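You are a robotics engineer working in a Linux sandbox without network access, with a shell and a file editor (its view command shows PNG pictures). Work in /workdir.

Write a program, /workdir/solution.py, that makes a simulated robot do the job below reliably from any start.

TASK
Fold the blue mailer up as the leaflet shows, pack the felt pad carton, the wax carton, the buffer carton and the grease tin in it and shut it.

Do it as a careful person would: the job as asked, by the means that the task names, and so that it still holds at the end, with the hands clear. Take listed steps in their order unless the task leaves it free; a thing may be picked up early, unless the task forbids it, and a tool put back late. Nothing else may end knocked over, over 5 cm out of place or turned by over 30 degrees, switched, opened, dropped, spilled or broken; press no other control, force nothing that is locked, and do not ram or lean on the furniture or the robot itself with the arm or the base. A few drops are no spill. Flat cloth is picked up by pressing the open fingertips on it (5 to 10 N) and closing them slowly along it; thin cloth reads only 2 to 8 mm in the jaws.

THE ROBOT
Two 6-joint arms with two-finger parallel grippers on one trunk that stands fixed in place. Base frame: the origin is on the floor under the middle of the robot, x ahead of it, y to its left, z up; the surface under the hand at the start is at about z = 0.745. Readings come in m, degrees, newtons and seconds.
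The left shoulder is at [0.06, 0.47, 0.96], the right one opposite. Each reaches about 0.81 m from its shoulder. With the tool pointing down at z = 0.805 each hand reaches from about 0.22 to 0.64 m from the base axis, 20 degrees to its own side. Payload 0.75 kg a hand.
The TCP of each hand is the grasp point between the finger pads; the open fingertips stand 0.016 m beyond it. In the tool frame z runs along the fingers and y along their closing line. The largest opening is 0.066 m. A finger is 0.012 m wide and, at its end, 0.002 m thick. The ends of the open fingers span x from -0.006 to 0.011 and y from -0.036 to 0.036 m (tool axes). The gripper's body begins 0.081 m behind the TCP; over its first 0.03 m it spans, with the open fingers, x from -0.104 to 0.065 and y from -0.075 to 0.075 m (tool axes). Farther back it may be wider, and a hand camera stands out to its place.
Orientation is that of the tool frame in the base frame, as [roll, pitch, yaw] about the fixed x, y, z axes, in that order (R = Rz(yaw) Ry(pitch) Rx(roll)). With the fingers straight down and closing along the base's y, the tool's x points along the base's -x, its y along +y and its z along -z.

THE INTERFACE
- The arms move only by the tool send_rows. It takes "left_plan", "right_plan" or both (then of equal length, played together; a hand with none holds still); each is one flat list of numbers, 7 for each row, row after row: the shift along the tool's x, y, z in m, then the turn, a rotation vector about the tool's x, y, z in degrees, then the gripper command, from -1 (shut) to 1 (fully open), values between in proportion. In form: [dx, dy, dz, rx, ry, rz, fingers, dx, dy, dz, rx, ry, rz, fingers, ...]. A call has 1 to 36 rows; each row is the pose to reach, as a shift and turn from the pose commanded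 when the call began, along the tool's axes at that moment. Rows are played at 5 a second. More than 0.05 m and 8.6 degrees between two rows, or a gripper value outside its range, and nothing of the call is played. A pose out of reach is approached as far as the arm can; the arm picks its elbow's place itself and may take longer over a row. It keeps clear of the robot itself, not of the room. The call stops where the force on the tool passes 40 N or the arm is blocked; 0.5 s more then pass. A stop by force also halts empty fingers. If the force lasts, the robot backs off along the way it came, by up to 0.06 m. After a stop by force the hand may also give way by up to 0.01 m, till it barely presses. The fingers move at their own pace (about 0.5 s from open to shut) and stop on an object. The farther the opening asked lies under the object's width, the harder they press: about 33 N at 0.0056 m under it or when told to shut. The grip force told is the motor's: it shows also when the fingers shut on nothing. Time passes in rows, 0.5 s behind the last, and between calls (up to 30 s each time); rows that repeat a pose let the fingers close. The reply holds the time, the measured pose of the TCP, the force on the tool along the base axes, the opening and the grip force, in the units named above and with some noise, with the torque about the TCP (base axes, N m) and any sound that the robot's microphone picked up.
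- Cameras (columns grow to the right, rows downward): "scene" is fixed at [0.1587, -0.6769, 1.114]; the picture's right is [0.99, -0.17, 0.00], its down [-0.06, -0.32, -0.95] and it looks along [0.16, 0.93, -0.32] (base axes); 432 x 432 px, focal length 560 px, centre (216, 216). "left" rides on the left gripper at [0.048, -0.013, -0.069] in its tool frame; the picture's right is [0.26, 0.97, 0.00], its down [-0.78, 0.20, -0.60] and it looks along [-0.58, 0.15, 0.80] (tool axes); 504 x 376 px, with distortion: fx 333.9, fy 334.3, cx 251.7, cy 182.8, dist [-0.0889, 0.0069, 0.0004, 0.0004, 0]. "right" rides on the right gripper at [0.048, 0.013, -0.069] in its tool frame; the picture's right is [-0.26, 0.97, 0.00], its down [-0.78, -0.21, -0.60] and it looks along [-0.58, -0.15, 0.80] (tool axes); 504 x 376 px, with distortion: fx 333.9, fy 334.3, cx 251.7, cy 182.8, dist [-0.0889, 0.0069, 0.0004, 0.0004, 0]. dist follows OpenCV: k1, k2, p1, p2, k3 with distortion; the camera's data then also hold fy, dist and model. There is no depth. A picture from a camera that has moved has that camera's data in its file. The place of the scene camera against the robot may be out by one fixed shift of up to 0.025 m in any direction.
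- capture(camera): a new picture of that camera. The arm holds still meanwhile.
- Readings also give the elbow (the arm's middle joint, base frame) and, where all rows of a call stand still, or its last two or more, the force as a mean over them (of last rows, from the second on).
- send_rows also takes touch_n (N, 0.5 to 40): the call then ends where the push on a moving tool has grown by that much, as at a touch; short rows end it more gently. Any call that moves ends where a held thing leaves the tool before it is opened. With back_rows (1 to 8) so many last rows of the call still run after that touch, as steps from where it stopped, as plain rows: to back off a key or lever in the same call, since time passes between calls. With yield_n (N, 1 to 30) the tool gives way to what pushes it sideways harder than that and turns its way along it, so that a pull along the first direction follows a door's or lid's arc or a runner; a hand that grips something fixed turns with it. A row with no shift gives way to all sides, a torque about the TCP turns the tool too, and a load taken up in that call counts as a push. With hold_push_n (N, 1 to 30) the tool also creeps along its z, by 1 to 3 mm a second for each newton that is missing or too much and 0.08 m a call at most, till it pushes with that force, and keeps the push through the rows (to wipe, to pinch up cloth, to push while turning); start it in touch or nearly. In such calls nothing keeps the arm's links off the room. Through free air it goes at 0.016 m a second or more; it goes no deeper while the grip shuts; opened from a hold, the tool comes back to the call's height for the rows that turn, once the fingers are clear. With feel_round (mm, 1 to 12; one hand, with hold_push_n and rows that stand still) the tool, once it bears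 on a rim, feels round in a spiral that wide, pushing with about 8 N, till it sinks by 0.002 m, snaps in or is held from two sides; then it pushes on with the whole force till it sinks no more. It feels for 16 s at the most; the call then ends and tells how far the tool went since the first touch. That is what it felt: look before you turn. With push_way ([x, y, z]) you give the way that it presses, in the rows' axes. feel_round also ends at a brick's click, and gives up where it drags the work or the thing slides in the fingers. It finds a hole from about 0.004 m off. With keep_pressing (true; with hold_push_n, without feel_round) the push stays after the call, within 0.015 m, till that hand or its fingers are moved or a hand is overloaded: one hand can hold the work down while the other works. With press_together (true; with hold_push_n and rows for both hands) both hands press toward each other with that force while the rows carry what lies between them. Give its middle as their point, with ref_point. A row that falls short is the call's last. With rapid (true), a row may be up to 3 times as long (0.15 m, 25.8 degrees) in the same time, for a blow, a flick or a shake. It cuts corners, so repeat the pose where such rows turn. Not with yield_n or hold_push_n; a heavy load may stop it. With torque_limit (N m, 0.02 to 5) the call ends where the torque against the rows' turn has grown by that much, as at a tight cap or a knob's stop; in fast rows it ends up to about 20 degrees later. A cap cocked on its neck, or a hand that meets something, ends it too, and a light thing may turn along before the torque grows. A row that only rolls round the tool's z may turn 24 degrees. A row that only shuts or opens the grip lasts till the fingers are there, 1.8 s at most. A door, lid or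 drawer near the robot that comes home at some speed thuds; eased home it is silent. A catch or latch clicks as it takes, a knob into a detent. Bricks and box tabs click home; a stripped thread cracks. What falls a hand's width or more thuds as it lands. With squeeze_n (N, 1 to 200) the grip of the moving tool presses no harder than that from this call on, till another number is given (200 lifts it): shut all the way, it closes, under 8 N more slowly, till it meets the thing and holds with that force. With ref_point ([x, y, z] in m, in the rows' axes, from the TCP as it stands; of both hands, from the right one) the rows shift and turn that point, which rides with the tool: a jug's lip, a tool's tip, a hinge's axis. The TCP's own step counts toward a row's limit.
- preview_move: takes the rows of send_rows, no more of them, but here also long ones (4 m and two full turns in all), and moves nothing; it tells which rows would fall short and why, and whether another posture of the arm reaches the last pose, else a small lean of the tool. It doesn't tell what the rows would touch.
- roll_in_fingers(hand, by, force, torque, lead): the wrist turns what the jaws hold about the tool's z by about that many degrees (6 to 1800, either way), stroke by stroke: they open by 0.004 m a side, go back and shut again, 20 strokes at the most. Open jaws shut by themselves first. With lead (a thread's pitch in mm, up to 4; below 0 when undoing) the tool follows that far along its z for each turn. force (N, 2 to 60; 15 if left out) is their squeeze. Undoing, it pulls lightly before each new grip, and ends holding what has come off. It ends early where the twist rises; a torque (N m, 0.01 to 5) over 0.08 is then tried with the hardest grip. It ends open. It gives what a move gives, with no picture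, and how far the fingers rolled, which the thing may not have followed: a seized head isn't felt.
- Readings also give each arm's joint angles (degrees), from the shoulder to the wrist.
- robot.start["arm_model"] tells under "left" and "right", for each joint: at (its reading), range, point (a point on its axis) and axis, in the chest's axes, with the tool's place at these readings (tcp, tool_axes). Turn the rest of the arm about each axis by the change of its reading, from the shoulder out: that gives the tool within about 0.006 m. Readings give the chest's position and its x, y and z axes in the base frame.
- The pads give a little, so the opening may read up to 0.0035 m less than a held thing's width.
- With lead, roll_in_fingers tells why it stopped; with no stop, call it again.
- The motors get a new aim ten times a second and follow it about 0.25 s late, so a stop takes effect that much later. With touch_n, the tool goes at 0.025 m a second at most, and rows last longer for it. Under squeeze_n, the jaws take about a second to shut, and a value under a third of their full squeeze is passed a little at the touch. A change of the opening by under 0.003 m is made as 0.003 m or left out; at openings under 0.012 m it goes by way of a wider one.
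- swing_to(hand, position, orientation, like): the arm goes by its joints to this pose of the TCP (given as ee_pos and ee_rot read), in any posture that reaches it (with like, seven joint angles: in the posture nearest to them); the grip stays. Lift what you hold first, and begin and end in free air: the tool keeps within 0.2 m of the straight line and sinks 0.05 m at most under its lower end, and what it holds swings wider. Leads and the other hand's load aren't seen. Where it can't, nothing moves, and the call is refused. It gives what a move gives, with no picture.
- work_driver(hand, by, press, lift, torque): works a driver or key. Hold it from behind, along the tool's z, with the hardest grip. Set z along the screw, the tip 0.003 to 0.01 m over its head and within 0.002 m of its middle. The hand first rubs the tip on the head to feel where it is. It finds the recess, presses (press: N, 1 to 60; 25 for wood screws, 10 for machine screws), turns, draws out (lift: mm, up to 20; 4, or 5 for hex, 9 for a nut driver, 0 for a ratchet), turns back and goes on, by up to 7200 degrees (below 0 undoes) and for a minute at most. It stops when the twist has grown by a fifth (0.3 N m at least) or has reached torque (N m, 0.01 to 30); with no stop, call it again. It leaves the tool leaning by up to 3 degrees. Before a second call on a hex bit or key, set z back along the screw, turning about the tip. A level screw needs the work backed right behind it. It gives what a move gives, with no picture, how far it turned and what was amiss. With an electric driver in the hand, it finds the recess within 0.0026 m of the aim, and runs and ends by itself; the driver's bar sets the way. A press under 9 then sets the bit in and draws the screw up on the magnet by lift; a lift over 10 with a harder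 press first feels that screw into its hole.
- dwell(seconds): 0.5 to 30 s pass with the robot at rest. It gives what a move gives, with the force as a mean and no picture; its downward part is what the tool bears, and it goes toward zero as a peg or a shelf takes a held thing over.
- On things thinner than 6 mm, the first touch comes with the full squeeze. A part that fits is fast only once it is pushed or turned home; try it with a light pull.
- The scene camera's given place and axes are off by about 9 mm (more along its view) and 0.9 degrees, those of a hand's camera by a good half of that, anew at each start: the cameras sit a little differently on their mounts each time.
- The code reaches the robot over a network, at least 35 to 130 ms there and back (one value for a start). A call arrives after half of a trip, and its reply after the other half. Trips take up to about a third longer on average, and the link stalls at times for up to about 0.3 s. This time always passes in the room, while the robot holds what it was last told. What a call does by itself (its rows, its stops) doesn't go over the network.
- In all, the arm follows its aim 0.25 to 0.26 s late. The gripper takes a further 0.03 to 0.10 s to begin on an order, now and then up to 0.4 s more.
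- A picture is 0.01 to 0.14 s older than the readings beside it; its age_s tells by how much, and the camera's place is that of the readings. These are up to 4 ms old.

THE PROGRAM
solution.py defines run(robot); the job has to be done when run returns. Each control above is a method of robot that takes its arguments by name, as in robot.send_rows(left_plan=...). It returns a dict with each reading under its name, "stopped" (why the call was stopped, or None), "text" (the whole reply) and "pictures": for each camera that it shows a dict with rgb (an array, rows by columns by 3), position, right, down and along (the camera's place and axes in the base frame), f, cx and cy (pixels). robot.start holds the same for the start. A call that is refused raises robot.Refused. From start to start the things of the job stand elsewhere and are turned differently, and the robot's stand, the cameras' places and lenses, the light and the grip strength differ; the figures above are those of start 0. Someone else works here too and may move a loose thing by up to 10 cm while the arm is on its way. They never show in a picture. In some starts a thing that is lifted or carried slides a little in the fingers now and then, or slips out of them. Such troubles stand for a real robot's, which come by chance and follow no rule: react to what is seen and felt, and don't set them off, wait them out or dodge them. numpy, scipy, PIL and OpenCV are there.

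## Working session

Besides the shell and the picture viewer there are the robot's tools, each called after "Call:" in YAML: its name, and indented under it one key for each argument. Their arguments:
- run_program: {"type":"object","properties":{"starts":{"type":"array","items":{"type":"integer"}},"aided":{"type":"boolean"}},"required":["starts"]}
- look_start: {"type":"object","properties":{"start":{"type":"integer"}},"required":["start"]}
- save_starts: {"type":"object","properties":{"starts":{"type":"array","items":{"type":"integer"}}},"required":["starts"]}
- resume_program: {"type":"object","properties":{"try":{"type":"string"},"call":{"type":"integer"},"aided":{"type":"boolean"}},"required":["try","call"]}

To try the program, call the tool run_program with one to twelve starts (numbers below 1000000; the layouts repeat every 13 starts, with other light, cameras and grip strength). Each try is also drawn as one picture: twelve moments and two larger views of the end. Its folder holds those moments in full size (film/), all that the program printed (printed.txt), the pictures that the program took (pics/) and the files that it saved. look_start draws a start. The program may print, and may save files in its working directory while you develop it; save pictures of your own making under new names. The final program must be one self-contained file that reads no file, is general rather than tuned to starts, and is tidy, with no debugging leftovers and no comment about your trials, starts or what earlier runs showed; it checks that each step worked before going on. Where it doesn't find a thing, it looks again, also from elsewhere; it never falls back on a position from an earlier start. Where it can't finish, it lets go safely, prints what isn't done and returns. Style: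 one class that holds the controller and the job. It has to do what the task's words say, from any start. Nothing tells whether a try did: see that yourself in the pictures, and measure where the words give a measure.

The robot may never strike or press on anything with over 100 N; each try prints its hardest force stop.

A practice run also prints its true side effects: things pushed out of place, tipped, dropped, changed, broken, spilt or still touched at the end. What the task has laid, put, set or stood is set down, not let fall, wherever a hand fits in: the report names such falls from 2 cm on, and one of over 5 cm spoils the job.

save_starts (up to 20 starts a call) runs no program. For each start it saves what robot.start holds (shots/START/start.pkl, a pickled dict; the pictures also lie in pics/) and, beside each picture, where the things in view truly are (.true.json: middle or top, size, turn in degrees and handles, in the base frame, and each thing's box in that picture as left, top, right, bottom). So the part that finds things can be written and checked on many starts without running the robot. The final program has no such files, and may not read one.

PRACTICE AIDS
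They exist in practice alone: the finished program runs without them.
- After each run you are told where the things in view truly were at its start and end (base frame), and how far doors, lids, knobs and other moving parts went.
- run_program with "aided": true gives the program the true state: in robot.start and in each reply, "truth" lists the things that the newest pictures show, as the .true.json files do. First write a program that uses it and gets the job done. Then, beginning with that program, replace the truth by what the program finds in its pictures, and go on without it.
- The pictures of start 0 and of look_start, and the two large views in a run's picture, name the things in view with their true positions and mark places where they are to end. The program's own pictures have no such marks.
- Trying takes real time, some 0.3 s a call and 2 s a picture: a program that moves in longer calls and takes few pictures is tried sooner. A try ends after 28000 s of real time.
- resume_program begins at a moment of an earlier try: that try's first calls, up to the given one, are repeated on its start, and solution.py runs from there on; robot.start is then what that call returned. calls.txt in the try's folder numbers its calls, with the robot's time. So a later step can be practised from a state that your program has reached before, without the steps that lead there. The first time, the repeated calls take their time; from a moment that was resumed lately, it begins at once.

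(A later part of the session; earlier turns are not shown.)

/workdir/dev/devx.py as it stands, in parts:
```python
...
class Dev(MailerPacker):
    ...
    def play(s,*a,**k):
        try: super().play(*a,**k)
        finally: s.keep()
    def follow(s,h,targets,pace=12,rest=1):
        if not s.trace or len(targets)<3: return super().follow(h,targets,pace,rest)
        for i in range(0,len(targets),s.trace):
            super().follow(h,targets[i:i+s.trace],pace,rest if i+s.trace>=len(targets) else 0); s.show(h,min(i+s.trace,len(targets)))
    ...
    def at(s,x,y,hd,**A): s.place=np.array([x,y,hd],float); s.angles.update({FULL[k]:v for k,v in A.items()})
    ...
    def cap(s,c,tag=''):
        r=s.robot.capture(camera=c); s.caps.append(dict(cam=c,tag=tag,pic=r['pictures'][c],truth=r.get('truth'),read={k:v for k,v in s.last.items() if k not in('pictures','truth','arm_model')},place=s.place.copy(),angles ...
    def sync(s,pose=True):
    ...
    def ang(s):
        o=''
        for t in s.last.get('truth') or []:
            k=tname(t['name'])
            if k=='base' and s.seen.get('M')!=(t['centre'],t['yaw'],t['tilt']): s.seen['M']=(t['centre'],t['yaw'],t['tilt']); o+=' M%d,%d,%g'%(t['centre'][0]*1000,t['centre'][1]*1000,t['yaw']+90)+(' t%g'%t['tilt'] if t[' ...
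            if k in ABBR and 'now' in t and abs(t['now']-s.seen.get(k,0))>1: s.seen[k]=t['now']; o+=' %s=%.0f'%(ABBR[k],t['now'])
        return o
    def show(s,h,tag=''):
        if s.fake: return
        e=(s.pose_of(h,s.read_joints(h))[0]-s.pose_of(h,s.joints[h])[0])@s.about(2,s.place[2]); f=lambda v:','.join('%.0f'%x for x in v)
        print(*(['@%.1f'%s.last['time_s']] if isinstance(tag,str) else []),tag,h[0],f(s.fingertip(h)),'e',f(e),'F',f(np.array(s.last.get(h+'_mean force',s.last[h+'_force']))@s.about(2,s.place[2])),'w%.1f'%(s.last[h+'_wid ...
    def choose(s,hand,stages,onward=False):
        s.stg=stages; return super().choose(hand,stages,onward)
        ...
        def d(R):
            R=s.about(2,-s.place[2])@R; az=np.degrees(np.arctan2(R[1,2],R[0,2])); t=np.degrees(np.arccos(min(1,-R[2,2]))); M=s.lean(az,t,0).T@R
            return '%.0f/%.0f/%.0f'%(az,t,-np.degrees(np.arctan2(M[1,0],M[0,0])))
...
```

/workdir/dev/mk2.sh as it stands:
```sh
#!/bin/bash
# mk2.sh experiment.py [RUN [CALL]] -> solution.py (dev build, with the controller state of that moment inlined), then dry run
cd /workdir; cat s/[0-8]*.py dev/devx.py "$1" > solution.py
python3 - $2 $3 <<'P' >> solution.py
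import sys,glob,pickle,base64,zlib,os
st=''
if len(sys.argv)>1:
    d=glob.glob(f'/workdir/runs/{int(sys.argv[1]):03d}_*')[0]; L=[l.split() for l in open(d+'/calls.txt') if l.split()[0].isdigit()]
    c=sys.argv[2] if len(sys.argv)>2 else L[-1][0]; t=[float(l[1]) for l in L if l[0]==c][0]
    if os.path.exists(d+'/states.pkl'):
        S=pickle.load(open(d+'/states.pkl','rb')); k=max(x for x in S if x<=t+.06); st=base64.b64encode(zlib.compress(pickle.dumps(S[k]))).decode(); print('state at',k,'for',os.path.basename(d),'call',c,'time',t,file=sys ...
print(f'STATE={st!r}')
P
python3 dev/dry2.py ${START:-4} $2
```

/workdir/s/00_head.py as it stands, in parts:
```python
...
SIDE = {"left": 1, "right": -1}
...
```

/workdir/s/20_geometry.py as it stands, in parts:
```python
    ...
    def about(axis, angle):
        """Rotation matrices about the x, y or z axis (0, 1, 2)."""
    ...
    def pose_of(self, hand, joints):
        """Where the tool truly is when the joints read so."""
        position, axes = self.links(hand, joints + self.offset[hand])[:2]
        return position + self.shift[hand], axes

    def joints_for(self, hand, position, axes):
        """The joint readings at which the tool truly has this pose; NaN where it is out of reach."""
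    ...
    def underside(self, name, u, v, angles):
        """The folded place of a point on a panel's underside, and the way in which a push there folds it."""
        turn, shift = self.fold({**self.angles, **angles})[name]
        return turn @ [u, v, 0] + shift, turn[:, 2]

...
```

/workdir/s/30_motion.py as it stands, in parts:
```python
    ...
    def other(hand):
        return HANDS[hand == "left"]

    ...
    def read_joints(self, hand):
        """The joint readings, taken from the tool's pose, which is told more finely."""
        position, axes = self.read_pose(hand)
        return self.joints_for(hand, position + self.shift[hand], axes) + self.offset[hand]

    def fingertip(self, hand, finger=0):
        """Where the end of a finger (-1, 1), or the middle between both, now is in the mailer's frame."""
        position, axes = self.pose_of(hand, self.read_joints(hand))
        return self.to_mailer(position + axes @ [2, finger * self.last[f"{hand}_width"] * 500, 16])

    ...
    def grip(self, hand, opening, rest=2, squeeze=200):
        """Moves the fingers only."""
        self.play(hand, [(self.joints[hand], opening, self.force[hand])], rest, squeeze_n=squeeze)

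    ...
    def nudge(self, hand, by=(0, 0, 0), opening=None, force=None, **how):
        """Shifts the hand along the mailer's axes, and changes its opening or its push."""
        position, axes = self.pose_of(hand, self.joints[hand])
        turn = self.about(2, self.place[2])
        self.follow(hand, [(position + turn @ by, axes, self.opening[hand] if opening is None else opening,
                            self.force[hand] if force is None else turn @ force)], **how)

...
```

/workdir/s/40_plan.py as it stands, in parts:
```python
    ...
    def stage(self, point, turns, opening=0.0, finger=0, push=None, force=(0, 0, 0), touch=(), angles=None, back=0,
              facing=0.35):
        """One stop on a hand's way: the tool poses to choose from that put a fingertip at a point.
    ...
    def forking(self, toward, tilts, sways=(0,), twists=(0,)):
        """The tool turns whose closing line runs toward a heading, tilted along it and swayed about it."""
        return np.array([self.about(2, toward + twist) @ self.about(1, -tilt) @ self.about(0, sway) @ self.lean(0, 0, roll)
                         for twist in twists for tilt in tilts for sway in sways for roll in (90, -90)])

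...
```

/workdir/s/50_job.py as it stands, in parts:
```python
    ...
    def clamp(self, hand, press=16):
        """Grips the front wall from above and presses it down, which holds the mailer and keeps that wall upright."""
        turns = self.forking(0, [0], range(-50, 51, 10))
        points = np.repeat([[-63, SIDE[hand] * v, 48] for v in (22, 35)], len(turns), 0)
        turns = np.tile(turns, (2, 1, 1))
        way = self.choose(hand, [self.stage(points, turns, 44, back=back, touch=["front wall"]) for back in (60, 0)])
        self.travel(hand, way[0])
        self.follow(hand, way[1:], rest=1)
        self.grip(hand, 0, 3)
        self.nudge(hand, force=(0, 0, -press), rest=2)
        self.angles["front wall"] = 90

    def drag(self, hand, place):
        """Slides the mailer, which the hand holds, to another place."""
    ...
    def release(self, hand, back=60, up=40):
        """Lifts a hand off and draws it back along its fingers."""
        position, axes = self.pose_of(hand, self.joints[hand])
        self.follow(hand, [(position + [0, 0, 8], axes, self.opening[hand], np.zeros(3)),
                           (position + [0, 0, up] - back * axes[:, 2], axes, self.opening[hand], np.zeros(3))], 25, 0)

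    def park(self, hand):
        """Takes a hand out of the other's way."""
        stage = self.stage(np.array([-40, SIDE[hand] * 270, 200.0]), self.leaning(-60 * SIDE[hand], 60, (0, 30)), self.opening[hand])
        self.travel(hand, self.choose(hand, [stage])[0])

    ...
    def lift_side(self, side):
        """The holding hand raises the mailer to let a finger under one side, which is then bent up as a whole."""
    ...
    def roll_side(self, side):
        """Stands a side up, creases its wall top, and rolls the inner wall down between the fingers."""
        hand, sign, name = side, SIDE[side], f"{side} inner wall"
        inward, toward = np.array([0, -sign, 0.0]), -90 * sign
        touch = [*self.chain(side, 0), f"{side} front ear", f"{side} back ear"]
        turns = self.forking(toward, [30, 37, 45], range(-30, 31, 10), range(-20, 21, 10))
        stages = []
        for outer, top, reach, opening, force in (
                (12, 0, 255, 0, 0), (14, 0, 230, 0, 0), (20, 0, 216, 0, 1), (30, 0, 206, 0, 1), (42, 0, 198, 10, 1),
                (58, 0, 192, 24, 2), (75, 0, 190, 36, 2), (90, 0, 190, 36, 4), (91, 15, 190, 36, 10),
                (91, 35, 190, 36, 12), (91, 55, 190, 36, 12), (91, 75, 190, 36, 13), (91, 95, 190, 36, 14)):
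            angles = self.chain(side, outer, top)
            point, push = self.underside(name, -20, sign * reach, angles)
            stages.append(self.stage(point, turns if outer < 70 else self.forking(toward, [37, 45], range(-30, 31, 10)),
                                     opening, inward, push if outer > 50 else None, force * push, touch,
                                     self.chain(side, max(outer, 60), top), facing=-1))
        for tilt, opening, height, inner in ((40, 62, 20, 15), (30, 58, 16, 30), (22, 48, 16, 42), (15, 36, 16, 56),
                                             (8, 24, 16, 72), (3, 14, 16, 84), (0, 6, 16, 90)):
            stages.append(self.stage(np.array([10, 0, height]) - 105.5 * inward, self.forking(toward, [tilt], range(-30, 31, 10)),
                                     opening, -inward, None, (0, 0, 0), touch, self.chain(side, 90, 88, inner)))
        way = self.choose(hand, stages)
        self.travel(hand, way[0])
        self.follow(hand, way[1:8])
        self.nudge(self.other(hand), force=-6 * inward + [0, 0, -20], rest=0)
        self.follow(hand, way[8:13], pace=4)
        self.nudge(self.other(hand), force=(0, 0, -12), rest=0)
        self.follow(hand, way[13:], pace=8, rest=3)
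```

```bash
cd /workdir
python3 - <<'P'
p='/workdir/s/50_job.py'; t=open(p).read()
t=t.replace("""        for tilt, opening, height, inner in ((40, 62, 20, 15), (30, 58, 16, 30), (22, 48, 16, 42), (15, 36, 16, 56),
                                             (8, 24, 16, 72), (3, 14, 16, 84), (0, 6, 16, 90)):""","""        for tilt, opening, height, inner in ((40, 62, 20, 15), (30, 58, 16, 25), (20, 50, 15, 38), (10, 40, 15, 50),
                                             (2, 32, 15, 60), (-4, 26, 15, 66)):""")
t=t.replace("opening, -inward, None, (0, 0, 0), touch,","opening, -inward, None, (0, 0, -3), touch,")
t=t.replace("""        self.follow(hand, way[13:], pace=8, rest=3)
""","""        self.follow(hand, way[13:], pace=8)
        self.grip(hand, 0, 3)
        for _ in range(3):
            self.play(hand, [(self.read_joints(hand), 0, np.array([0, 0, -4.0]))])
            for by, press in ((6, 4), (6, 4), (-7, 12), (-5, 14), (-4, 18), (4, 4)):
                self.rock(hand, -sign * by, press)
                self.show(hand, 'rock%d' % by)
                if "click" in self.last["text"]:
                    return

    def rock(self, hand, by, press):
        \"\"\"Rolls the hand round its fingertips, about the mailer's u axis.\"\"\"
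        position, axes = self.pose_of(hand, self.joints[hand])
        heading = self.about(2, self.place[2])
        turned = heading @ self.about(0, by) @ heading.T @ axes
        self.follow(hand, [(position + (axes - turned) @ [2, 0, 16], turned, 0, np.array([0, 0, -press]))], rest=2)
""")
open(p,'w').write(t)
P
cat > dev/e36.py <<'P'
def exp(s):
    s.cap('scene'); s.sync(); print(s.ang(), s.place, s.fingertip('left'), s.fingertip('right')); h='right'
    s.release('left'); s.park('right'); s.clamp('left'); s.show('left','clamp'); s.cap('scene'); s.sync()
    s.lift_side(h); s.cap('right'); s.show(h,'lift'); s.sync()
    s.drag('left',(450,100,-20)); s.cap('scene'); s.sync(); s.show('left','drag')
    s.trace=2
    s.roll_side(h); s.cap('left'); s.cap('right')
P
dev/mk2.sh dev/e36.py 45 176 2>&1 | cut -c1-220
```

```text
state at 331.2 for 045_start4 call 176 time 331.2
 [395.7176121  155.92364205   8.23897942] [-22.16386445  47.12339822  -4.16433365] [ 142.35864373 -164.46681476  142.7815616 ]
park r cost 1 gap 40 | 117/22/-42
clamp l cost 1 gap 40 27 | 90/10/-180 90/20/-180
lift_side r cost 11 gap 40 40 40 40 40 40 33 27 12 | 90/37/90 90/37/90 90/37/90 90/37/90
ERR the right arm cannot reach there

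Traceback (most recent call last):
  File "/workdir/dev/dry2.py", line 24, in <module>
    os.chdir('/tmp'); t=time.time(); f=Fake(int(sys.argv[1])); runpy.run_path('/workdir/solution.py')['run'](f)
                                                               ~~~~~~~~~~~~~~~~~~~~~~~~~~~~~~~~~~~~~~~~~~~~~^^^
  File "/workdir/solution.py", line 665, in run
    try: exp(s)
         ~~~^^^
  File "/workdir/solution.py", line 681, in exp
    s.roll_side(h); s.cap('left'); s.cap('right')
    ~~~~~~~~~~~^^^
  File "/workdir/solution.py", line 568, in roll_side
    way = self.choose(hand, stages)
  File "/workdir/solution.py", line 647, in choose
    s.stg=stages; return super().choose(hand,stages,onward)
                         ~~~~~~~~~~~~~~^^^^^^^^^^^^^^^^^^^^
  File "/workdir/solution.py", line 363, in choose
    raise RuntimeError(f"the {hand} arm cannot reach there")
RuntimeError: the right arm cannot reach there
```

```bash
cd /workdir; cat > /tmp/e.py <<'P'
def exp(s):
    import io,contextlib
    for h,L in (('right',[(420,100,-20),(400,100,-20),(380,100,-20),(420,70,-20),(420,70,-10),(400,100,-10),(400,100,-30),(420,40,-20),(400,100,0)]),('left',[(460,90,25),(460,50,20),(440,30,20),(420,0,20),(440,50,15),(480,90,20),(460,90,15),(430,70,10)])):
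      for x,y,hd in L:
        s.at(x,y,hd,lw=0,rw=0,low=0,row=0); s.angles[h+' outer wall']=35
        o=s.other(h); print(x,y,hd,end=' ')
        try:
            with contextlib.redirect_stdout(io.StringIO()): s.park(h); s.clamp(o)
            s.roll_side(h)
        except RuntimeError as e: print(h,e)
        with contextlib.redirect_stdout(io.StringIO()): s.release(h); s.park(h); s.release(o)
P
dev/mk2.sh /tmp/e.py 45 176 2>&1 | cut -c1-200
```

```text
state at 331.2 for 045_start4 call 176 time 331.2
420 100 -20 roll_side r cost 140 gap 22 21 29 40 40 32 31 26 24 21 17 14 12 5 2 15 4 4 -1 | 109/52/63 104/46/80 106/38/77 -22/11/-158 left:b[  22   74 -116] 5 fw:b[ 63  38 -51] 13
right the right arm cannot follow its way
ERR the right arm cannot follow its way

Traceback (most recent call last):
  File "/workdir/dev/dry2.py", line 24, in <module>
    os.chdir('/tmp'); t=time.time(); f=Fake(int(sys.argv[1])); runpy.run_path('/workdir/solution.py')['run'](f)
                                                               ~~~~~~~~~~~~~~~~~~~~~~~~~~~~~~~~~~~~~~~~~~~~~^^^
  File "/workdir/solution.py", line 665, in run
    try: exp(s)
         ~~~^^^
  File "/workdir/solution.py", line 685, in exp
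    with contextlib.redirect_stdout(io.StringIO()): s.release(h); s.park(h); s.release(o)
                                                    ~~~~~~~~~^^^
  File "/workdir/solution.py", line 480, in release
    self.follow(hand, [(position + [0, 0, 8], axes, self.opening[hand], np.zeros(3)),
    ~~~~~~~~~~~^^^^^^^^^^^^^^^^^^^^^^^^^^^^^^^^^^^^^^^^^^^^^^^^^^^^^^^^^^^^^^^^^^^^^^
  File "/workdir/solution.py", line 613, in follow
    if not s.trace or len(targets)<3: return super().follow(h,targets,pace,rest)
                                             ~~~~~~~~~~~~~~^^^^^^^^^^^^^^^^^^^^^
  File "/workdir/solution.py", line 313, in follow
    raise RuntimeError(f"the {hand} arm cannot follow its way")
RuntimeError: the right arm cannot follow its way
```

```bash
cd /workdir; cat >> dev/devx.py <<'P'
class Loose(Dev):
    """Plans only: hands jump to their targets."""
    def read_joints(s,h): return s.joints[h] if hasattr(s,'joints') and h in s.joints and hasattr(s,'log') else super().read_joints(h)
    def play(s,h,rows,rest=1,**k): s.joints[h],s.opening[h],s.force[h]=rows[-1]
    def follow(s,h,T,pace=12,rest=1):
        q=s.joints_for(h,*T[-1][:2])
        if np.isfinite(q).all(): s.joints[h]=q
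        s.opening[h]=T[-1][2]
    def travel(s,h,t): s.follow(h,[t])
    def note(s,hand,way,gaps,cost):
        if s.loud: super().note(hand,way,gaps,cost)
        s.log.append((sys._getframe(2).f_code.co_name if sys._getframe(2).f_code.co_name!='choose' else sys._getframe(3).f_code.co_name,cost,min(gaps)))
    def score(s,f,loud=False):
        s.log=[]; s.loud=loud
        try: f()
        except RuntimeError as e: s.log.append(('X',999,-99))
        return ' '.join('%s:%.0f/%.0f'%(n[:4],c,g) for n,c,g in s.log if n!='park')
P
cat > /tmp/e.py <<'P'
def exp(d):
    s=Loose(d.robot)
    for h,L in (('right',[(x,y,hd) for hd in (0,-10,-20,-30) for x,y in ((420,100),(390,100),(360,100),(420,60),(390,60),(420,20))]),('left',[(x,y,hd) for hd in (10,20,30) for x,y in ((460,90),(430,90),(460,40),(430,40),(430,0),(400,0))])):
      for x,y,hd in L:
        s.at(x,y,hd,lw=0,rw=0,low=0,row=0); s.angles[h+' outer wall']=35
        o=s.other(h); print(h,x,y,hd,s.score(lambda:(s.park(h),s.clamp(o),s.roll_side(h))))
P
dev/mk2.sh /tmp/e.py 45 176 2>&1 | cut -c1-200
```

```text
state at 331.2 for 045_start4 call 176 time 331.2
right 420 100 0 clam:1/56 roll:84/-1
right 390 100 0 clam:1/56 roll:93/3
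right 360 100 0 clam:1/50 roll:102/3
right 420 60 0 clam:1/56 roll:85/3
right 390 60 0 clam:1/56 roll:90/3
right 420 20 0 clam:1/45 roll:69/3
right 420 100 -10 clam:1/41 roll:159/-16
right 390 100 -10 clam:1/41 roll:155/-8
right 360 100 -10 clam:1/41 roll:162/-8
right 420 60 -10 clam:1/58 roll:118/1
right 390 60 -10 clam:1/58 roll:125/1
right 420 20 -10 clam:1/56 roll:113/1
right 420 100 -20 clam:1/41 roll:198/-16
right 390 100 -20 clam:1/41 roll:184/-8
right 360 100 -20 clam:1/41 roll:254/-16
right 420 60 -20 clam:1/41 roll:181/-8
right 390 60 -20 clam:1/41 roll:218/-15
right 420 20 -20 clam:1/58 roll:169/1
right 420 100 -30 clam:1/27 roll:285/-16
right 390 100 -30 clam:1/27 roll:360/-17
right 360 100 -30 clam:1/27 roll:431/-18
right 420 60 -30 clam:1/41 roll:261/-8
right 390 60 -30 clam:1/41 roll:324/-16
right 420 20 -30 clam:1/58 roll:229/-11
left 460 90 10 clam:1/27 roll:71/5
left 430 90 10 clam:1/27 roll:86/2
left 460 40 10 clam:1/27 roll:67/5
left 430 40 10 clam:1/27 roll:82/5
left 430 0 10 clam:1/27 roll:83/5
left 400 0 10 clam:1/27 roll:99/2
left 460 90 20 clam:1/18 roll:104/2
left 430 90 20 clam:1/18 roll:119/2
left 460 40 20 clam:1/18 roll:108/2
left 430 40 20 clam:1/18 roll:124/6
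left 430 0 20 clam:1/18 roll:112/5
left 400 0 20 clam:1/18 roll:165/-16
left 460 90 30 clam:1/18 roll:88/10
left 430 90 30 clam:0/18 roll:135/-2
left 460 40 30 clam:0/18 roll:82/10
left 430 40 30 clam:0/18 roll:122/-0
left 430 0 30 clam:1/18 roll:121/-2
left 400 0 30 clam:1/18 roll:215/-15
dry ok: robot 0 s, cpu 4.8 s, max rotvec step 0.0
```

```bash
cd /workdir; python3 - <<'P'
p='/workdir/s/50_job.py'; t=open(p).read()
t=t.replace("""        turns = self.forking(0, [0], range(-50, 51, 10))
        points = np.repeat([[-63, SIDE[hand] * v, 48] for v in (22, 35)], len(turns), 0)""","""        turns = self.forking(0, [0], range(-50, 51, 10))
        turns = turns[SIDE[hand] * turns[:, 1, 2] < -0.3]
        points = np.repeat([[-63, SIDE[hand] * v, 48] for v in (30, 40)], len(turns), 0)""")
open(p,'w').write(t)
P
cat > /tmp/e.py <<'P'
def exp(d):
    s=Loose(d.robot)
    for h,L in (('right',[(400,100,0),(400,100,8),(420,60,0)]),('left',[(460,90,10),(430,60,0),(460,60,30)])):
      for x,y,hd in L:
        s.at(x,y,hd,lw=0,rw=0,low=0,row=0); s.angles[h+' outer wall']=35
        o=s.other(h); print(h,x,y,hd,s.score(lambda:(s.park(h),s.clamp(o),s.roll_side(h)),True))
P
dev/mk2.sh /tmp/e.py 45 176 2>&1 | grep -v '^.* [lr] cost . ' | cut -c1-200
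```

```text
state at 331.2 for 045_start4 call 176 time 331.2
choose r cost 55 gap 22 21 29 40 40 32 31 37 37 37 35 32 29 25 21 19 16 15 12 | 109/52/63 104/46/80 90/45/90 -22/11/-158
right 400 100 0 clam:1/41 roll:55/12
choose r cost 43 gap 22 21 29 40 40 32 31 37 37 37 35 32 29 25 21 19 16 15 12 | 109/52/63 104/46/80 90/45/90 -22/11/-158
right 400 100 8 clam:1/40 roll:43/12
choose r cost 52 gap 22 21 29 40 40 32 31 37 37 37 35 32 29 25 21 19 16 15 12 | 109/52/63 104/46/80 90/45/90 -22/11/-158
right 420 60 0 clam:1/40 roll:52/12
choose l cost 71 gap 22 21 29 40 40 32 31 26 24 21 37 33 31 5 21 19 16 15 12 | -109/52/-63 -104/46/-80 -90/37/-90 22/11/158 lw:b[-118   -3  -92] 6 lid:b[-125  -54  -66] 32
left 460 90 10 clam:1/33 roll:71/5
choose l cost 56 gap 22 21 29 40 40 32 31 37 37 37 35 32 29 24 21 19 16 15 12 | -109/52/-63 -104/46/-80 -90/45/-90 22/11/158
left 430 60 0 clam:1/33 roll:56/12
choose l cost 85 gap 10 16 17 19 25 11 27 35 38 35 30 25 18 27 21 17 14 12 15 | -51/31/73 -63/48/71 -51/52/63 11/20/-12
left 460 60 30 clam:1/40 roll:85/10
dry ok: robot 0 s, cpu 1.0 s, max rotvec step 0.0
```

```bash
cd /workdir; cat > /tmp/e.py <<'P'
def exp(d):
    s=Loose(d.robot); print({k:round(v) for k,v in s.angles.items() if abs(v)>2})
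    for h,L in (('right',[(x,y,hd) for hd in (0,-10,-20,-30) for x,y in ((420,100),(390,100),(420,60),(450,60),(450,20))]),('left',[(x,y,hd) for hd in (10,20,30) for x,y in ((490,90),(460,90),(460,40),(430,40),(430,0))])):
      for x,y,hd in L:
        s.at(x,y,hd,lw=0,rw=0,low=0,row=0,bw=88,lid=0); s.angles[h+' outer wall']=35
        o=s.other(h); print(h,x,y,hd,s.score(lambda:(s.park(h),s.clamp(o),s.roll_side(h))))
P
dev/mk2.sh /tmp/e.py 45 176 2>&1 | cut -c1-200
```

```text
state at 331.2 for 045_start4 call 176 time 331.2
{'front wall': 81, 'back wall': 61, 'left front ear': 80, 'left back ear': 77, 'left wing': -31, 'right front ear': 82, 'right back ear': 80}
right 420 100 0 clam:1/41 roll:169/-9
right 390 100 0 clam:1/40 roll:276/-19
right 420 60 0 clam:1/40 roll:279/-18
right 450 60 0 clam:1/33 roll:251/-10
right 450 20 0 clam:1/33 roll:254/-10
right 420 100 -10 clam:1/40 roll:122/12
right 390 100 -10 clam:1/40 roll:202/4
right 420 60 -10 clam:1/33 roll:175/12
right 450 60 -10 clam:1/33 roll:226/12
right 450 20 -10 clam:1/33 roll:285/-10
right 420 100 -20 clam:1/33 roll:106/3
right 390 100 -20 clam:1/33 roll:135/1
right 420 60 -20 clam:1/33 roll:126/3
right 450 60 -20 clam:1/33 roll:90/12
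right 450 20 -20 clam:1/24 roll:97/12
right 420 100 -30 clam:1/33 roll:125/-1
right 390 100 -30 clam:1/33 roll:224/-17
right 420 60 -30 clam:1/24 roll:118/-1
right 450 60 -30 clam:1/24 roll:85/2
right 450 20 -30 clam:1/16 roll:90/7
left 490 90 10 clam:1/24 roll:303/-20
left 460 90 10 clam:1/33 roll:311/-20
left 460 40 10 clam:1/33 roll:306/-20
left 430 40 10 clam:1/33 roll:232/9
left 430 0 10 clam:1/33 roll:212/9
left 490 90 20 clam:1/15 roll:185/9
left 460 90 20 clam:1/24 roll:145/9
left 460 40 20 clam:1/33 roll:133/9
left 430 40 20 clam:1/33 roll:139/6
left 430 0 20 clam:1/33 roll:128/5
left 490 90 30 X:999/-99
left 460 90 30 clam:1/15 roll:104/9
left 460 40 30 clam:1/15 roll:99/9
left 430 40 30 clam:1/15 roll:139/-0
left 430 0 30 clam:1/15 roll:139/-2
dry ok: robot 0 s, cpu 4.0 s, max rotvec step 0.0
```

```bash
cd /workdir; sed -i 's/(450,100,-20)/(445,65,-20)/; s/h=.right.$/h="right"\n    if s.fake: s.angles["back wall"]=84/' dev/e36.py; dev/mk2.sh dev/e36.py 45 176 2>&1 | cut -c1-220
```

```text
state at 331.2 for 045_start4 call 176 time 331.2
 [395.7176121  155.92364205   8.23897942] [-22.16386445  47.12339822  -4.16433365] [ 142.35864373 -164.46681476  142.7815616 ]
park r cost 1 gap 40 | 117/22/-42
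clamp l cost 2 gap 40 40 | -90/20/0 -90/20/0
lift_side r cost 8 gap 40 40 40 40 40 40 40 40 40 | 90/37/90 90/37/90 90/37/90 90/37/90
roll_side r cost 91 gap 19 15 20 26 16 21 26 31 31 29 28 23 19 27 21 17 14 12 9 | 51/31/-73 46/46/-56 46/46/-56 -7/30/8 fw:f 11 fw:b[-31 -78 -70] 11
dry ok: robot 81 s, cpu 1.0 s, max rotvec step 7.8
```

Call:
resume_program:
  try: "045_start4"
  call: 176
  aided: true

```text
start 4: the program ran to its end; ended at 420 s after 61 calls; force stops 0; side effects: spares box front is still touched; spares box right side is still touched; spares box right inner is still touched; picture: runs/071_start4/film.png
truly, at the start (base frame, m): blue mailer middle [0.386, 0.152, 0.746], turned -84.0 degrees; felt pad carton middle [0.424, -0.345, 0.763], turned -169.0 degrees; blue mailer inside top [0.389, 0.152, 0.748], turned -84.0 degrees; wax carton middle [0.411, -0.278, 0.763], turned -169.0 degrees; buffer carton middle [0.398, -0.213, 0.763], turned -169.0 degrees; grease tin middle [0.343, -0.153, 0.763], turned -169.0 degrees; blue mailer front wall middle [0.292, 0.143, 0.746], turned to 0.0 degrees (shut 90.0, open 0.0); blue mailer right front ear middle [0.306, 0.016, 0.746], turned to -0.0 degrees (shut 90.0, open 0.0); blue mailer right outer wall middle [0.399, 0.017, 0.746], turned to 0.0 degrees (shut 90.0, open 0.0); blue mailer right wall top middle [0.402, -0.019, 0.746], turned to 0.0 degrees (shut 90.0, open 0.0); blue mailer back wall middle [0.479, 0.161, 0.746], turned to -0.0 degrees (shut 90.0, open 0.0); spares board middle [0.405, -0.249, 0.749], turned -169.0 degrees; blue mailer right back ear middle [0.49, 0.034, 0.746], turned to 0.0 degrees (shut 90.0, open 0.0); blue mailer left front ear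 middle [0.281, 0.27, 0.746], turned to -0.0 degrees (shut 90.0, open 0.0); blue mailer right inner wall middle [0.406, -0.054, 0.746], turned to 0.0 degrees (shut 90.0, open 0.0); blue mailer left outer wall middle [0.372, 0.287, 0.746], turned to 0.0 degrees (shut 90.0, open 0.0)
truly, at the end (base frame, m): blue mailer middle [0.447, 0.067, 0.746], turned -111.0 degrees; felt pad carton middle [0.424, -0.345, 0.763], turned -169.0 degrees; blue mailer inside top [0.451, 0.065, 0.748], turned -111.0 degrees; wax carton middle [0.411, -0.279, 0.763], turned -169.0 degrees; buffer carton middle [0.398, -0.214, 0.763], turned -169.0 degrees; grease tin middle [0.344, -0.153, 0.763], turned -169.0 degrees; blue mailer right outer wall middle [0.41, -0.03, 0.779], turned to 90.4 degrees (shut 90.0, open 0.0); blue mailer right inner wall middle [0.412, -0.024, 0.783], turned to 119.0 degrees (shut 90.0, open 0.0); blue mailer right wall top middle [0.411, -0.026, 0.813], turned to 60.6 degrees (shut 90.0, open 0.0); blue mailer right back ear middle [0.447, -0.04, 0.781], turned to 90.0 degrees (shut 90.0, open 0.0); blue mailer front wall middle [0.389, 0.089, 0.779], turned to 90.2 degrees (shut 90.0, open 0.0); blue mailer left front ear middle [0.452, 0.177, 0.778], turned to 80.4 degrees (shut 90.0, open 0.0); blue mailer back wall middle [0.508, 0.043, 0.779], turned to 82.6 degrees (shut 90.0, open 0.0); blue mailer left back ear middle [0.521, 0.152, 0.781], turned to 77.2 degrees (shut 90.0, open 0.0); blue mailer right lid wing middle [0.477, -0.07, 0.871], turned to 1.0 degrees (shut 90.0, open 0.0); blue mailer left outer wall middle [0.495, 0.194, 0.747], turned to 0.0 degrees (shut 90.0, open 0.0)
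truly, parts that move: blue mailer front wall turns from 90 (shut) to 0 (open) degrees: 0 at the start, 0 to 149.3 on the way, 90.2 at the end; blue mailer right front ear turns from 90 (shut) to 0 (open) degrees: -0 at the start, -35 to 160.4 on the way, 89.9 at the end; blue mailer right outer wall turns from 90 (shut) to 0 (open) degrees: 0 at the start, 0 to 90.6 on the way, 90.4 at the end; blue mailer right wall top turns from 90 (shut) to 0 (open) degrees: 0 at the start, 0 to 67.1 on the way, 60.6 at the end; blue mailer back wall turns from 90 (shut) to 0 (open) degrees: -0 at the start, -0 to 148.5 on the way, 82.6 at the end; blue mailer right back ear turns from 90 (shut) to 0 (open) degrees: 0 at the start, -11.2 to 152 on the way, 90 at the end; blue mailer left front ear turns from 90 (shut) to 0 (open) degrees: -0 at the start, -35 to 158 on the way, 80.4 at the end; blue mailer right inner wall turns from 90 (shut) to 0 (open) degrees: 0 at the start, 0 to 122.3 on the way, 119 at the end
.71975138  41.69664756   6.5839289 ] [ 139.79442178 -167.42756967  111.71019117]
@342.4 clamp l -64,31,46 e -1,1,-2 F -2,3,13 w2.4  M395,156,8 fw=88 bw=82 lw=-31
@352.7 under r -26,-200,39 e 4,-4,2 F -5,-6,0 w65.9  M391,159,9 t14 riw=2 fw=75 rwt=2 row=4 bw=78
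@354.8 down r -29,-196,39 e 0,1,3 F -5,-3,0 w65.8  M393,157,9 riw=5 fw=89 rwt=5 row=10
@358.6 up r -30,-92,134 e -1,2,2 F -9,-9,0 w65.7  riw=7 rwt=8 rfe=88 row=76 rbe=86
@361.2 lift r -32,-208,112 e -1,-1,-5 F 10,5,-4 w65.7  M393,158,9 riw=1 rwt=1 row=34 rfe=84
@366.1 drag l -61,32,45 e -2,3,-3 F -3,0,13 w2.3  M444,65,-20 rbe=80 row=32
2 r -19,-216,39 e 2,-6,1 F -4,-19,8 w0.0  M448,70,-20 row=35 rfe=85 bw=76
4 r -21,-179,61 e -1,0,0 F -1,-6,2 w9.7  M448,71,-19 riw=3 rwt=3 row=50 rfe=87
6 r -24,-144,74 e -4,1,1 F -1,-7,5 w35.4  M448,70,-19 row=70 rfe=88 rbe=83
7 r -23,-121,78 e -3,2,1 F -1,-9,3 w35.4  row=83 rbe=88
2 r -30,-104,72 e -9,4,-3 F -1,-12,5 w35.2  rwt=19 rfe=90 riw=10 row=90 rbe=92
4 r -30,-95,61 e -9,2,-4 F -1,-7,11 w36.4  M448,70,-19 rwt=67 rbe=98
5 r -30,-94,58 e -10,2,1 F -5,-8,19 w36.6  rfe=95 rwt=64 riw=28 rbe=100
2 r 3,-78,30 e -6,2,-1 F -2,-8,5 w58.4  row=88 riw=73 rwt=53 rfe=89 rbe=89 bw=77
4 r 5,-80,24 e -5,4,5 F -2,-8,6 w40.7  riw=101 row=89 rwt=43
6 r 5,-85,22 e -5,6,8 F -2,-9,8 w29.0  M448,70,-20 riw=111 rwt=45 bw=79
@396.7 rock6 r 5,-93,22 e 0,-4,0 F 1,8,4 w10.9  M448,70,-19 riw=122 row=90 rwt=54 rbe=90 bw=81
@398.1 rock6 r 5,-93,21 e 0,-4,-0 F 1,7,5 w9.6  rwt=57
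@399.4 rock-7 r 5,-94,20 e 0,-5,-2 F -3,-14,16 w8.3  riw=120 rwt=60
@400.6 rock-5 r 5,-94,20 e 0,-5,-2 F -3,-17,19 w8.7  bw=82
@401.7 rock-4 r 5,-95,19 e 0,-6,-2 F -4,-23,22 w10.0  riw=119 rwt=61
@402.9 rock4 r 5,-95,19 e 1,-6,-2 F 1,6,4 w8.7 
@405.2 rock6 r 5,-94,19 e 0,1,-1 F 3,13,1 w8.3  M448,70,-20 fw=90
@406.9 rock6 r 5,-94,19 e -0,1,-0 F 3,15,1 w9.5  M448,69,-20 riw=120 rwt=60
@408.2 rock-7 r 4,-96,18 e -2,-1,-1 F -2,-10,14 w8.3  M448,68,-20 riw=119 rwt=61
@409.4 rock-5 r 3,-97,18 e -2,-2,-2 F -2,-12,16 w8.8 
@410.5 rock-4 r 3,-97,17 e -2,-3,-2 F -4,-18,20 w10.2  riw=117 rwt=62
@411.7 rock4 r 4,-97,17 e -1,-2,-2 F 1,10,4 w8.7  riw=119 rwt=60
@414.0 rock6 r 4,-96,17 e -0,1,-0 F 3,13,1 w8.3 
@415.4 rock6 r 3,-96,17 e -1,1,-0 F 3,15,1 w9.5  M448,67,-21
@416.7 rock-7 r 2,-97,16 e -2,-1,-1 F -1,-8,13 w8.3  M447,67,-21 riw=118 rwt=62
@417.9 rock-5 r 2,-98,15 e -2,-1,-2 F -1,-9,15 w8.7 
@419.1 rock-4 r 2,-99,15 e -2,-2,-2 F -3,-18,20 w10.3  riw=116 rwt=63
@420.2 rock4 r 2,-99,15 e -2,-2,-2 F 1,10,2 w8.7  riw=119 rwt=61
```

```bash
cd /workdir
cat > dev/e37.py <<'P'
def clamp_ear(s,hand,press=16):
    sg=SIDE[hand]; n=hand+' back ear'
    turns=s.forking(-90*sg,[0,10,20],range(-50,51,10),[-10,0,10])
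    pt,_=s.underside(n,100,sg*146,{})
    way=s.choose(hand,[s.stage(pt,turns,36,back=b,touch=[n,hand+' front ear']) for b in (50,0)])
    s.travel(hand,way[0]); s.follow(hand,way[1:]); s.grip(hand,0,3); s.show(hand,'ear')
    p2,_=s.underside(n,100,sg*146,{'back wall':91})
    s.nudge(hand,p2-pt,force=(-6,0,-press),pace=4,rest=2); s.show(hand,'pressed')
def cyc(s,h,seq):
    s.play(h,[(s.read_joints(h),0,np.array([0,0,-4.]))])
    for by,press in seq:
        s.rock(h,-SIDE[h]*by,press); s.show(h,'rock%d/%d'%(by,press))
        if 'click' in s.last['text']: return True
def exp(s):
    s.cap('scene'); s.sync(); print(s.ang()); h='right'
    if s.fake: s.at(447,67,-21,bw=82,row=90,rwt=60,riw=120)
    if cyc(s,h,((4,4),(-7,18),(-4,25),(-4,28),(11,4))): return
    s.grip('left',44); s.release('left',50,10); s.cap('scene'); s.sync(); print(s.ang())
    clamp_ear(s,'left'); s.cap('scene')
    for k in range(2):
        if cyc(s,h,((6,4),(-7,12),(-4,18),(-4,24),(9,4))): break
    s.cap('left'); s.cap('right')
P
dev/mk2.sh dev/e37.py 71 2>&1 | cut -c1-220; tail -1 runs/071_start4/calls.txt
```

```text
state at 420.2 for 071_start4 call 237 time 420.4


clamp_ear l cost 1 gap 39 21 | -53/28/47 -53/28/47
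dry ok: robot 31 s, cpu 0.4 s, max rotvec step 7.6
237 420.4 s capture
```

Call:
resume_program:
  try: "071_start4"
  call: 237
  aided: true

```text
start 4: the program ran to its end; ended at 428 s after 9 calls; force stops 1, the hardest at 40 N; side effects: spares box front is still touched; spares box right side is still touched; spares box right inner is still touched; picture: runs/072_start4/film.png
truly, at the start (base frame, m): blue mailer middle [0.386, 0.152, 0.746], turned -84.0 degrees; felt pad carton middle [0.424, -0.345, 0.763], turned -169.0 degrees; blue mailer inside top [0.389, 0.152, 0.748], turned -84.0 degrees; wax carton middle [0.411, -0.278, 0.763], turned -169.0 degrees; buffer carton middle [0.398, -0.213, 0.763], turned -169.0 degrees; grease tin middle [0.343, -0.153, 0.763], turned -169.0 degrees; blue mailer front wall middle [0.292, 0.143, 0.746], turned to 0.0 degrees (shut 90.0, open 0.0); blue mailer right front ear middle [0.306, 0.016, 0.746], turned to -0.0 degrees (shut 90.0, open 0.0); blue mailer right outer wall middle [0.399, 0.017, 0.746], turned to 0.0 degrees (shut 90.0, open 0.0); blue mailer right wall top middle [0.402, -0.019, 0.746], turned to 0.0 degrees (shut 90.0, open 0.0); blue mailer back wall middle [0.479, 0.161, 0.746], turned to -0.0 degrees (shut 90.0, open 0.0); spares board middle [0.405, -0.249, 0.749], turned -169.0 degrees; blue mailer right back ear middle [0.49, 0.034, 0.746], turned to 0.0 degrees (shut 90.0, open 0.0); blue mailer left front ear middle [0.281, 0.27, 0.746], turned to -0.0 degrees (shut 90.0, open 0.0); blue mailer right inner wall middle [0.406, -0.054, 0.746], turned to 0.0 degrees (shut 90.0, open 0.0); blue mailer left outer wall middle [0.372, 0.287, 0.746], turned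 to 0.0 degrees (shut 90.0, open 0.0)
truly, at the end (base frame, m): blue mailer middle [0.448, 0.069, 0.747], turned -111.0 degrees; felt pad carton middle [0.424, -0.345, 0.763], turned -169.0 degrees; wax carton middle [0.411, -0.279, 0.763], turned -169.0 degrees; buffer carton middle [0.398, -0.214, 0.763], turned -169.0 degrees; grease tin middle [0.344, -0.153, 0.763], turned -169.0 degrees; blue mailer right outer wall middle [0.411, -0.027, 0.78], turned to 90.4 degrees (shut 90.0, open 0.0); blue mailer right inner wall middle [0.414, -0.021, 0.783], turned to 119.9 degrees (shut 90.0, open 0.0); blue mailer right wall top middle [0.413, -0.024, 0.814], turned to 59.6 degrees (shut 90.0, open 0.0); blue mailer right back ear middle [0.448, -0.038, 0.781], turned to 90.0 degrees (shut 90.0, open 0.0); blue mailer front wall middle [0.391, 0.091, 0.779], turned to 90.2 degrees (shut 90.0, open 0.0); blue mailer left front ear middle [0.454, 0.179, 0.778], turned to 80.4 degrees (shut 90.0, open 0.0); blue mailer back wall middle [0.51, 0.045, 0.779], turned to 82.7 degrees (shut 90.0, open 0.0); blue mailer left back ear middle [0.523, 0.154, 0.781], turned to 77.2 degrees (shut 90.0, open 0.0); blue mailer right lid wing middle [0.479, -0.067, 0.872], turned to 1.0 degrees (shut 90.0, open 0.0); blue mailer left outer wall middle [0.497, 0.196, 0.746], turned to 0.1 degrees (shut 90.0, open 0.0); blue mailer lid middle [0.521, 0.041, 0.871], turned to -0.2 degrees (shut 90.0, open 0.0)
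truly, parts that move: blue mailer front wall turns from 90 (shut) to 0 (open) degrees: 0 at the start, 0 to 90.4 on the way, 90.2 at the end; blue mailer right front ear turns from 90 (shut) to 0 (open) degrees: -0 at the start, -0 to 96.6 on the way, 89.9 at the end; blue mailer right outer wall turns from 90 (shut) to 0 (open) degrees: 0 at the start, 0 to 90.6 on the way, 90.4 at the end; blue mailer right wall top turns from 90 (shut) to 0 (open) degrees: 0 at the start, 0 to 67.1 on the way, 59.6 at the end; blue mailer back wall turns from 90 (shut) to 0 (open) degrees: -0 at the start, -0 to 83.9 on the way, 82.7 at the end; blue mailer right back ear turns from 90 (shut) to 0 (open) degrees: 0 at the start, 0 to 99.7 on the way, 90 at the end; blue mailer left front ear turns from 90 (shut) to 0 (open) degrees: -0 at the start, -0 to 80.4 on the way, 80.4 at the end; blue mailer right inner wall turns from 90 (shut) to 0 (open) degrees: 0 at the start, 0 to 122.3 on the way, 119.9 at the end
 M447,67,-21 row=90 riw=119 rwt=61 rbe=90 fw=90 lfe=80 bw=83 lbe=77
@422.6 rock4/4 r 3,-100,15 e -0,1,-0 F 3,15,0 w8.3  M447,67,-21
@424.0 rock-7/18 r 2,-102,14 e -1,-1,-1 F -2,-9,19 w9.3  M446,66,-21 riw=117 rwt=63
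@425.7 rock-4/25 r 2,-103,13 e -1,-2,-2 F -4,-20,27 w12.6  riw=116
ERR the right arm was stopped: stopped in row 3 (right hand): the force on the tool passed its limit at 40 N (the readings are from after the stop); the commanded pose is now the measured one
 M448,69,-21 riw=120 rwt=60
```

```bash
cd /workdir; sed -i '/(-4,25),(-4,28)/d' dev/e37.py; sed -i 's/((6,4),(-7,12),(-4,18),(-4,24),(9,4))/((6,4),(-7,12),(-4,18),(-2,22),(7,4))/' dev/e37.py; dev/mk2.sh dev/e37.py 71 2>&1 | tail -1
```

```text
dry ok: robot 24 s, cpu 0.4 s, max rotvec step 7.6
```

Call:
resume_program:
  try: "071_start4"
  call: 237
  aided: true

```text
start 4: the program ran to its end; ended at 448 s after 23 calls; force stops 0; side effects: spares box left back ear is still touched; spares box right side is still touched; spares box right inner is still touched; picture: runs/073_start4/film.png
truly, at the start (base frame, m): blue mailer middle [0.386, 0.152, 0.746], turned -84.0 degrees; felt pad carton middle [0.424, -0.345, 0.763], turned -169.0 degrees; blue mailer inside top [0.389, 0.152, 0.748], turned -84.0 degrees; wax carton middle [0.411, -0.278, 0.763], turned -169.0 degrees; buffer carton middle [0.398, -0.213, 0.763], turned -169.0 degrees; grease tin middle [0.343, -0.153, 0.763], turned -169.0 degrees; blue mailer front wall middle [0.292, 0.143, 0.746], turned to 0.0 degrees (shut 90.0, open 0.0); blue mailer right front ear middle [0.306, 0.016, 0.746], turned to -0.0 degrees (shut 90.0, open 0.0); blue mailer right outer wall middle [0.399, 0.017, 0.746], turned to 0.0 degrees (shut 90.0, open 0.0); blue mailer right wall top middle [0.402, -0.019, 0.746], turned to 0.0 degrees (shut 90.0, open 0.0); blue mailer back wall middle [0.479, 0.161, 0.746], turned to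 -0.0 degrees (shut 90.0, open 0.0); spares board middle [0.405, -0.249, 0.749], turned -169.0 degrees; blue mailer right back ear middle [0.49, 0.034, 0.746], turned to 0.0 degrees (shut 90.0, open 0.0); blue mailer left front ear middle [0.281, 0.27, 0.746], turned to -0.0 degrees (shut 90.0, open 0.0); blue mailer right inner wall middle [0.406, -0.054, 0.746], turned to 0.0 degrees (shut 90.0, open 0.0); blue mailer left outer wall middle [0.372, 0.287, 0.746], turned to 0.0 degrees (shut 90.0, open 0.0)
truly, at the end (base frame, m): blue mailer middle [0.441, 0.07, 0.747], turned -110.0 degrees; felt pad carton middle [0.424, -0.345, 0.763], turned -169.0 degrees; blue mailer inside top [0.445, 0.068, 0.748], turned -110.0 degrees; wax carton middle [0.411, -0.279, 0.763], turned -169.0 degrees; buffer carton middle [0.398, -0.214, 0.763], turned -169.0 degrees; grease tin middle [0.344, -0.153, 0.763], turned -169.0 degrees; blue mailer right outer wall middle [0.406, -0.027, 0.78], turned to 90.3 degrees (shut 90.0, open 0.0); blue mailer right inner wall middle [0.408, -0.021, 0.783], turned to 117.3 degrees (shut 90.0, open 0.0); blue mailer right front ear middle [0.375, -0.012, 0.778], turned to 89.9 degrees (shut 90.0, open 0.0); blue mailer left back ear middle [0.509, 0.155, 0.777], turned to 84.2 degrees (shut 90.0, open 0.0); blue mailer right wall top middle [0.407, -0.024, 0.813], turned to 62.4 degrees (shut 90.0, open 0.0); blue mailer left front ear middle [0.446, 0.18, 0.778], turned to 80.3 degrees (shut 90.0, open 0.0); blue mailer left outer wall middle [0.489, 0.197, 0.747], turned to 0.4 degrees (shut 90.0, open 0.0); blue mailer left wall top middle [0.501, 0.231, 0.747], turned to 0.7 degrees (shut 90.0, open 0.0); blue mailer left lid wing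 middle [0.548, 0.151, 0.872], turned to -31.1 degrees (shut 90.0, open 0.0); blue mailer left inner wall middle [0.514, 0.264, 0.748], turned to 0.7 degrees (shut 90.0, open 0.0)
truly, parts that move: blue mailer front wall turns from 90 (shut) to 0 (open) degrees: 0 at the start, 0 to 90.2 on the way, 90 at the end; blue mailer right front ear turns from 90 (shut) to 0 (open) degrees: -0 at the start, -0 to 89.9 on the way, 89.9 at the end; blue mailer right outer wall turns from 90 (shut) to 0 (open) degrees: 0 at the start, 0 to 90.4 on the way, 90.3 at the end; blue mailer right wall top turns from 90 (shut) to 0 (open) degrees: 0 at the start, 0 to 65.4 on the way, 62.4 at the end; blue mailer back wall turns from 90 (shut) to 0 (open) degrees: -0 at the start, -0 to 82.6 on the way, 82.6 at the end; blue mailer right back ear turns from 90 (shut) to 0 (open) degrees: 0 at the start, 0 to 90 on the way, 89.8 at the end; blue mailer left front ear turns from 90 (shut) to 0 (open) degrees: -0 at the start, -0 to 80.4 on the way, 80.3 at the end; blue mailer right inner wall turns from 90 (shut) to 0 (open) degrees: 0 at the start, 0 to 119.2 on the way, 117.3 at the end
 M447,67,-21 row=90 riw=119 rwt=61 rbe=90 fw=90 lfe=80 bw=83 lbe=77

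@430.1 ear l 20,103,44 e -2,-8,-1 F -9,-1,3 w5.6  M447,66,-21 lbe=84 lw=-31
@431.7 pressed l 12,105,43 e -4,-6,4 F 16,-3,15 w5.5  M443,68,-20
@434.0 rock6/4 r 1,-99,15 e -0,1,-1 F 3,13,0 w8.3  M443,68,-20
@435.4 rock-7/12 r -0,-100,14 e -1,-0,-2 F -1,-9,12 w8.9  M443,69,-20 riw=115 rwt=65
@437.1 rock-4/18 r -1,-101,13 e -2,-1,-3 F -2,-13,19 w11.2  M442,69,-20
@438.2 rock-2/22 r -1,-102,13 e -2,-1,-3 F -3,-18,22 w12.6 
@440.1 rock7/4 r -1,-100,13 e -2,0,-3 F 2,15,-0 w8.5  M442,69,-20 riw=117 rwt=63
@442.4 rock6/4 r -1,-99,13 e -0,1,-0 F 3,16,0 w8.3  M442,69,-20 riw=118 rwt=62
@443.8 rock-7/12 r -2,-100,12 e -1,0,-1 F -1,-9,12 w8.6 
@444.9 rock-4/18 r -3,-100,11 e -1,-1,-2 F -2,-15,18 w10.7  M442,70,-20 riw=117 rwt=63
@446.1 rock-2/22 r -3,-101,11 e -2,-1,-2 F -3,-19,22 w12.6 
@447.5 rock7/4 r -3,-100,11 e -1,0,-2 F 3,15,-0 w8.5  M441,70,-20
```

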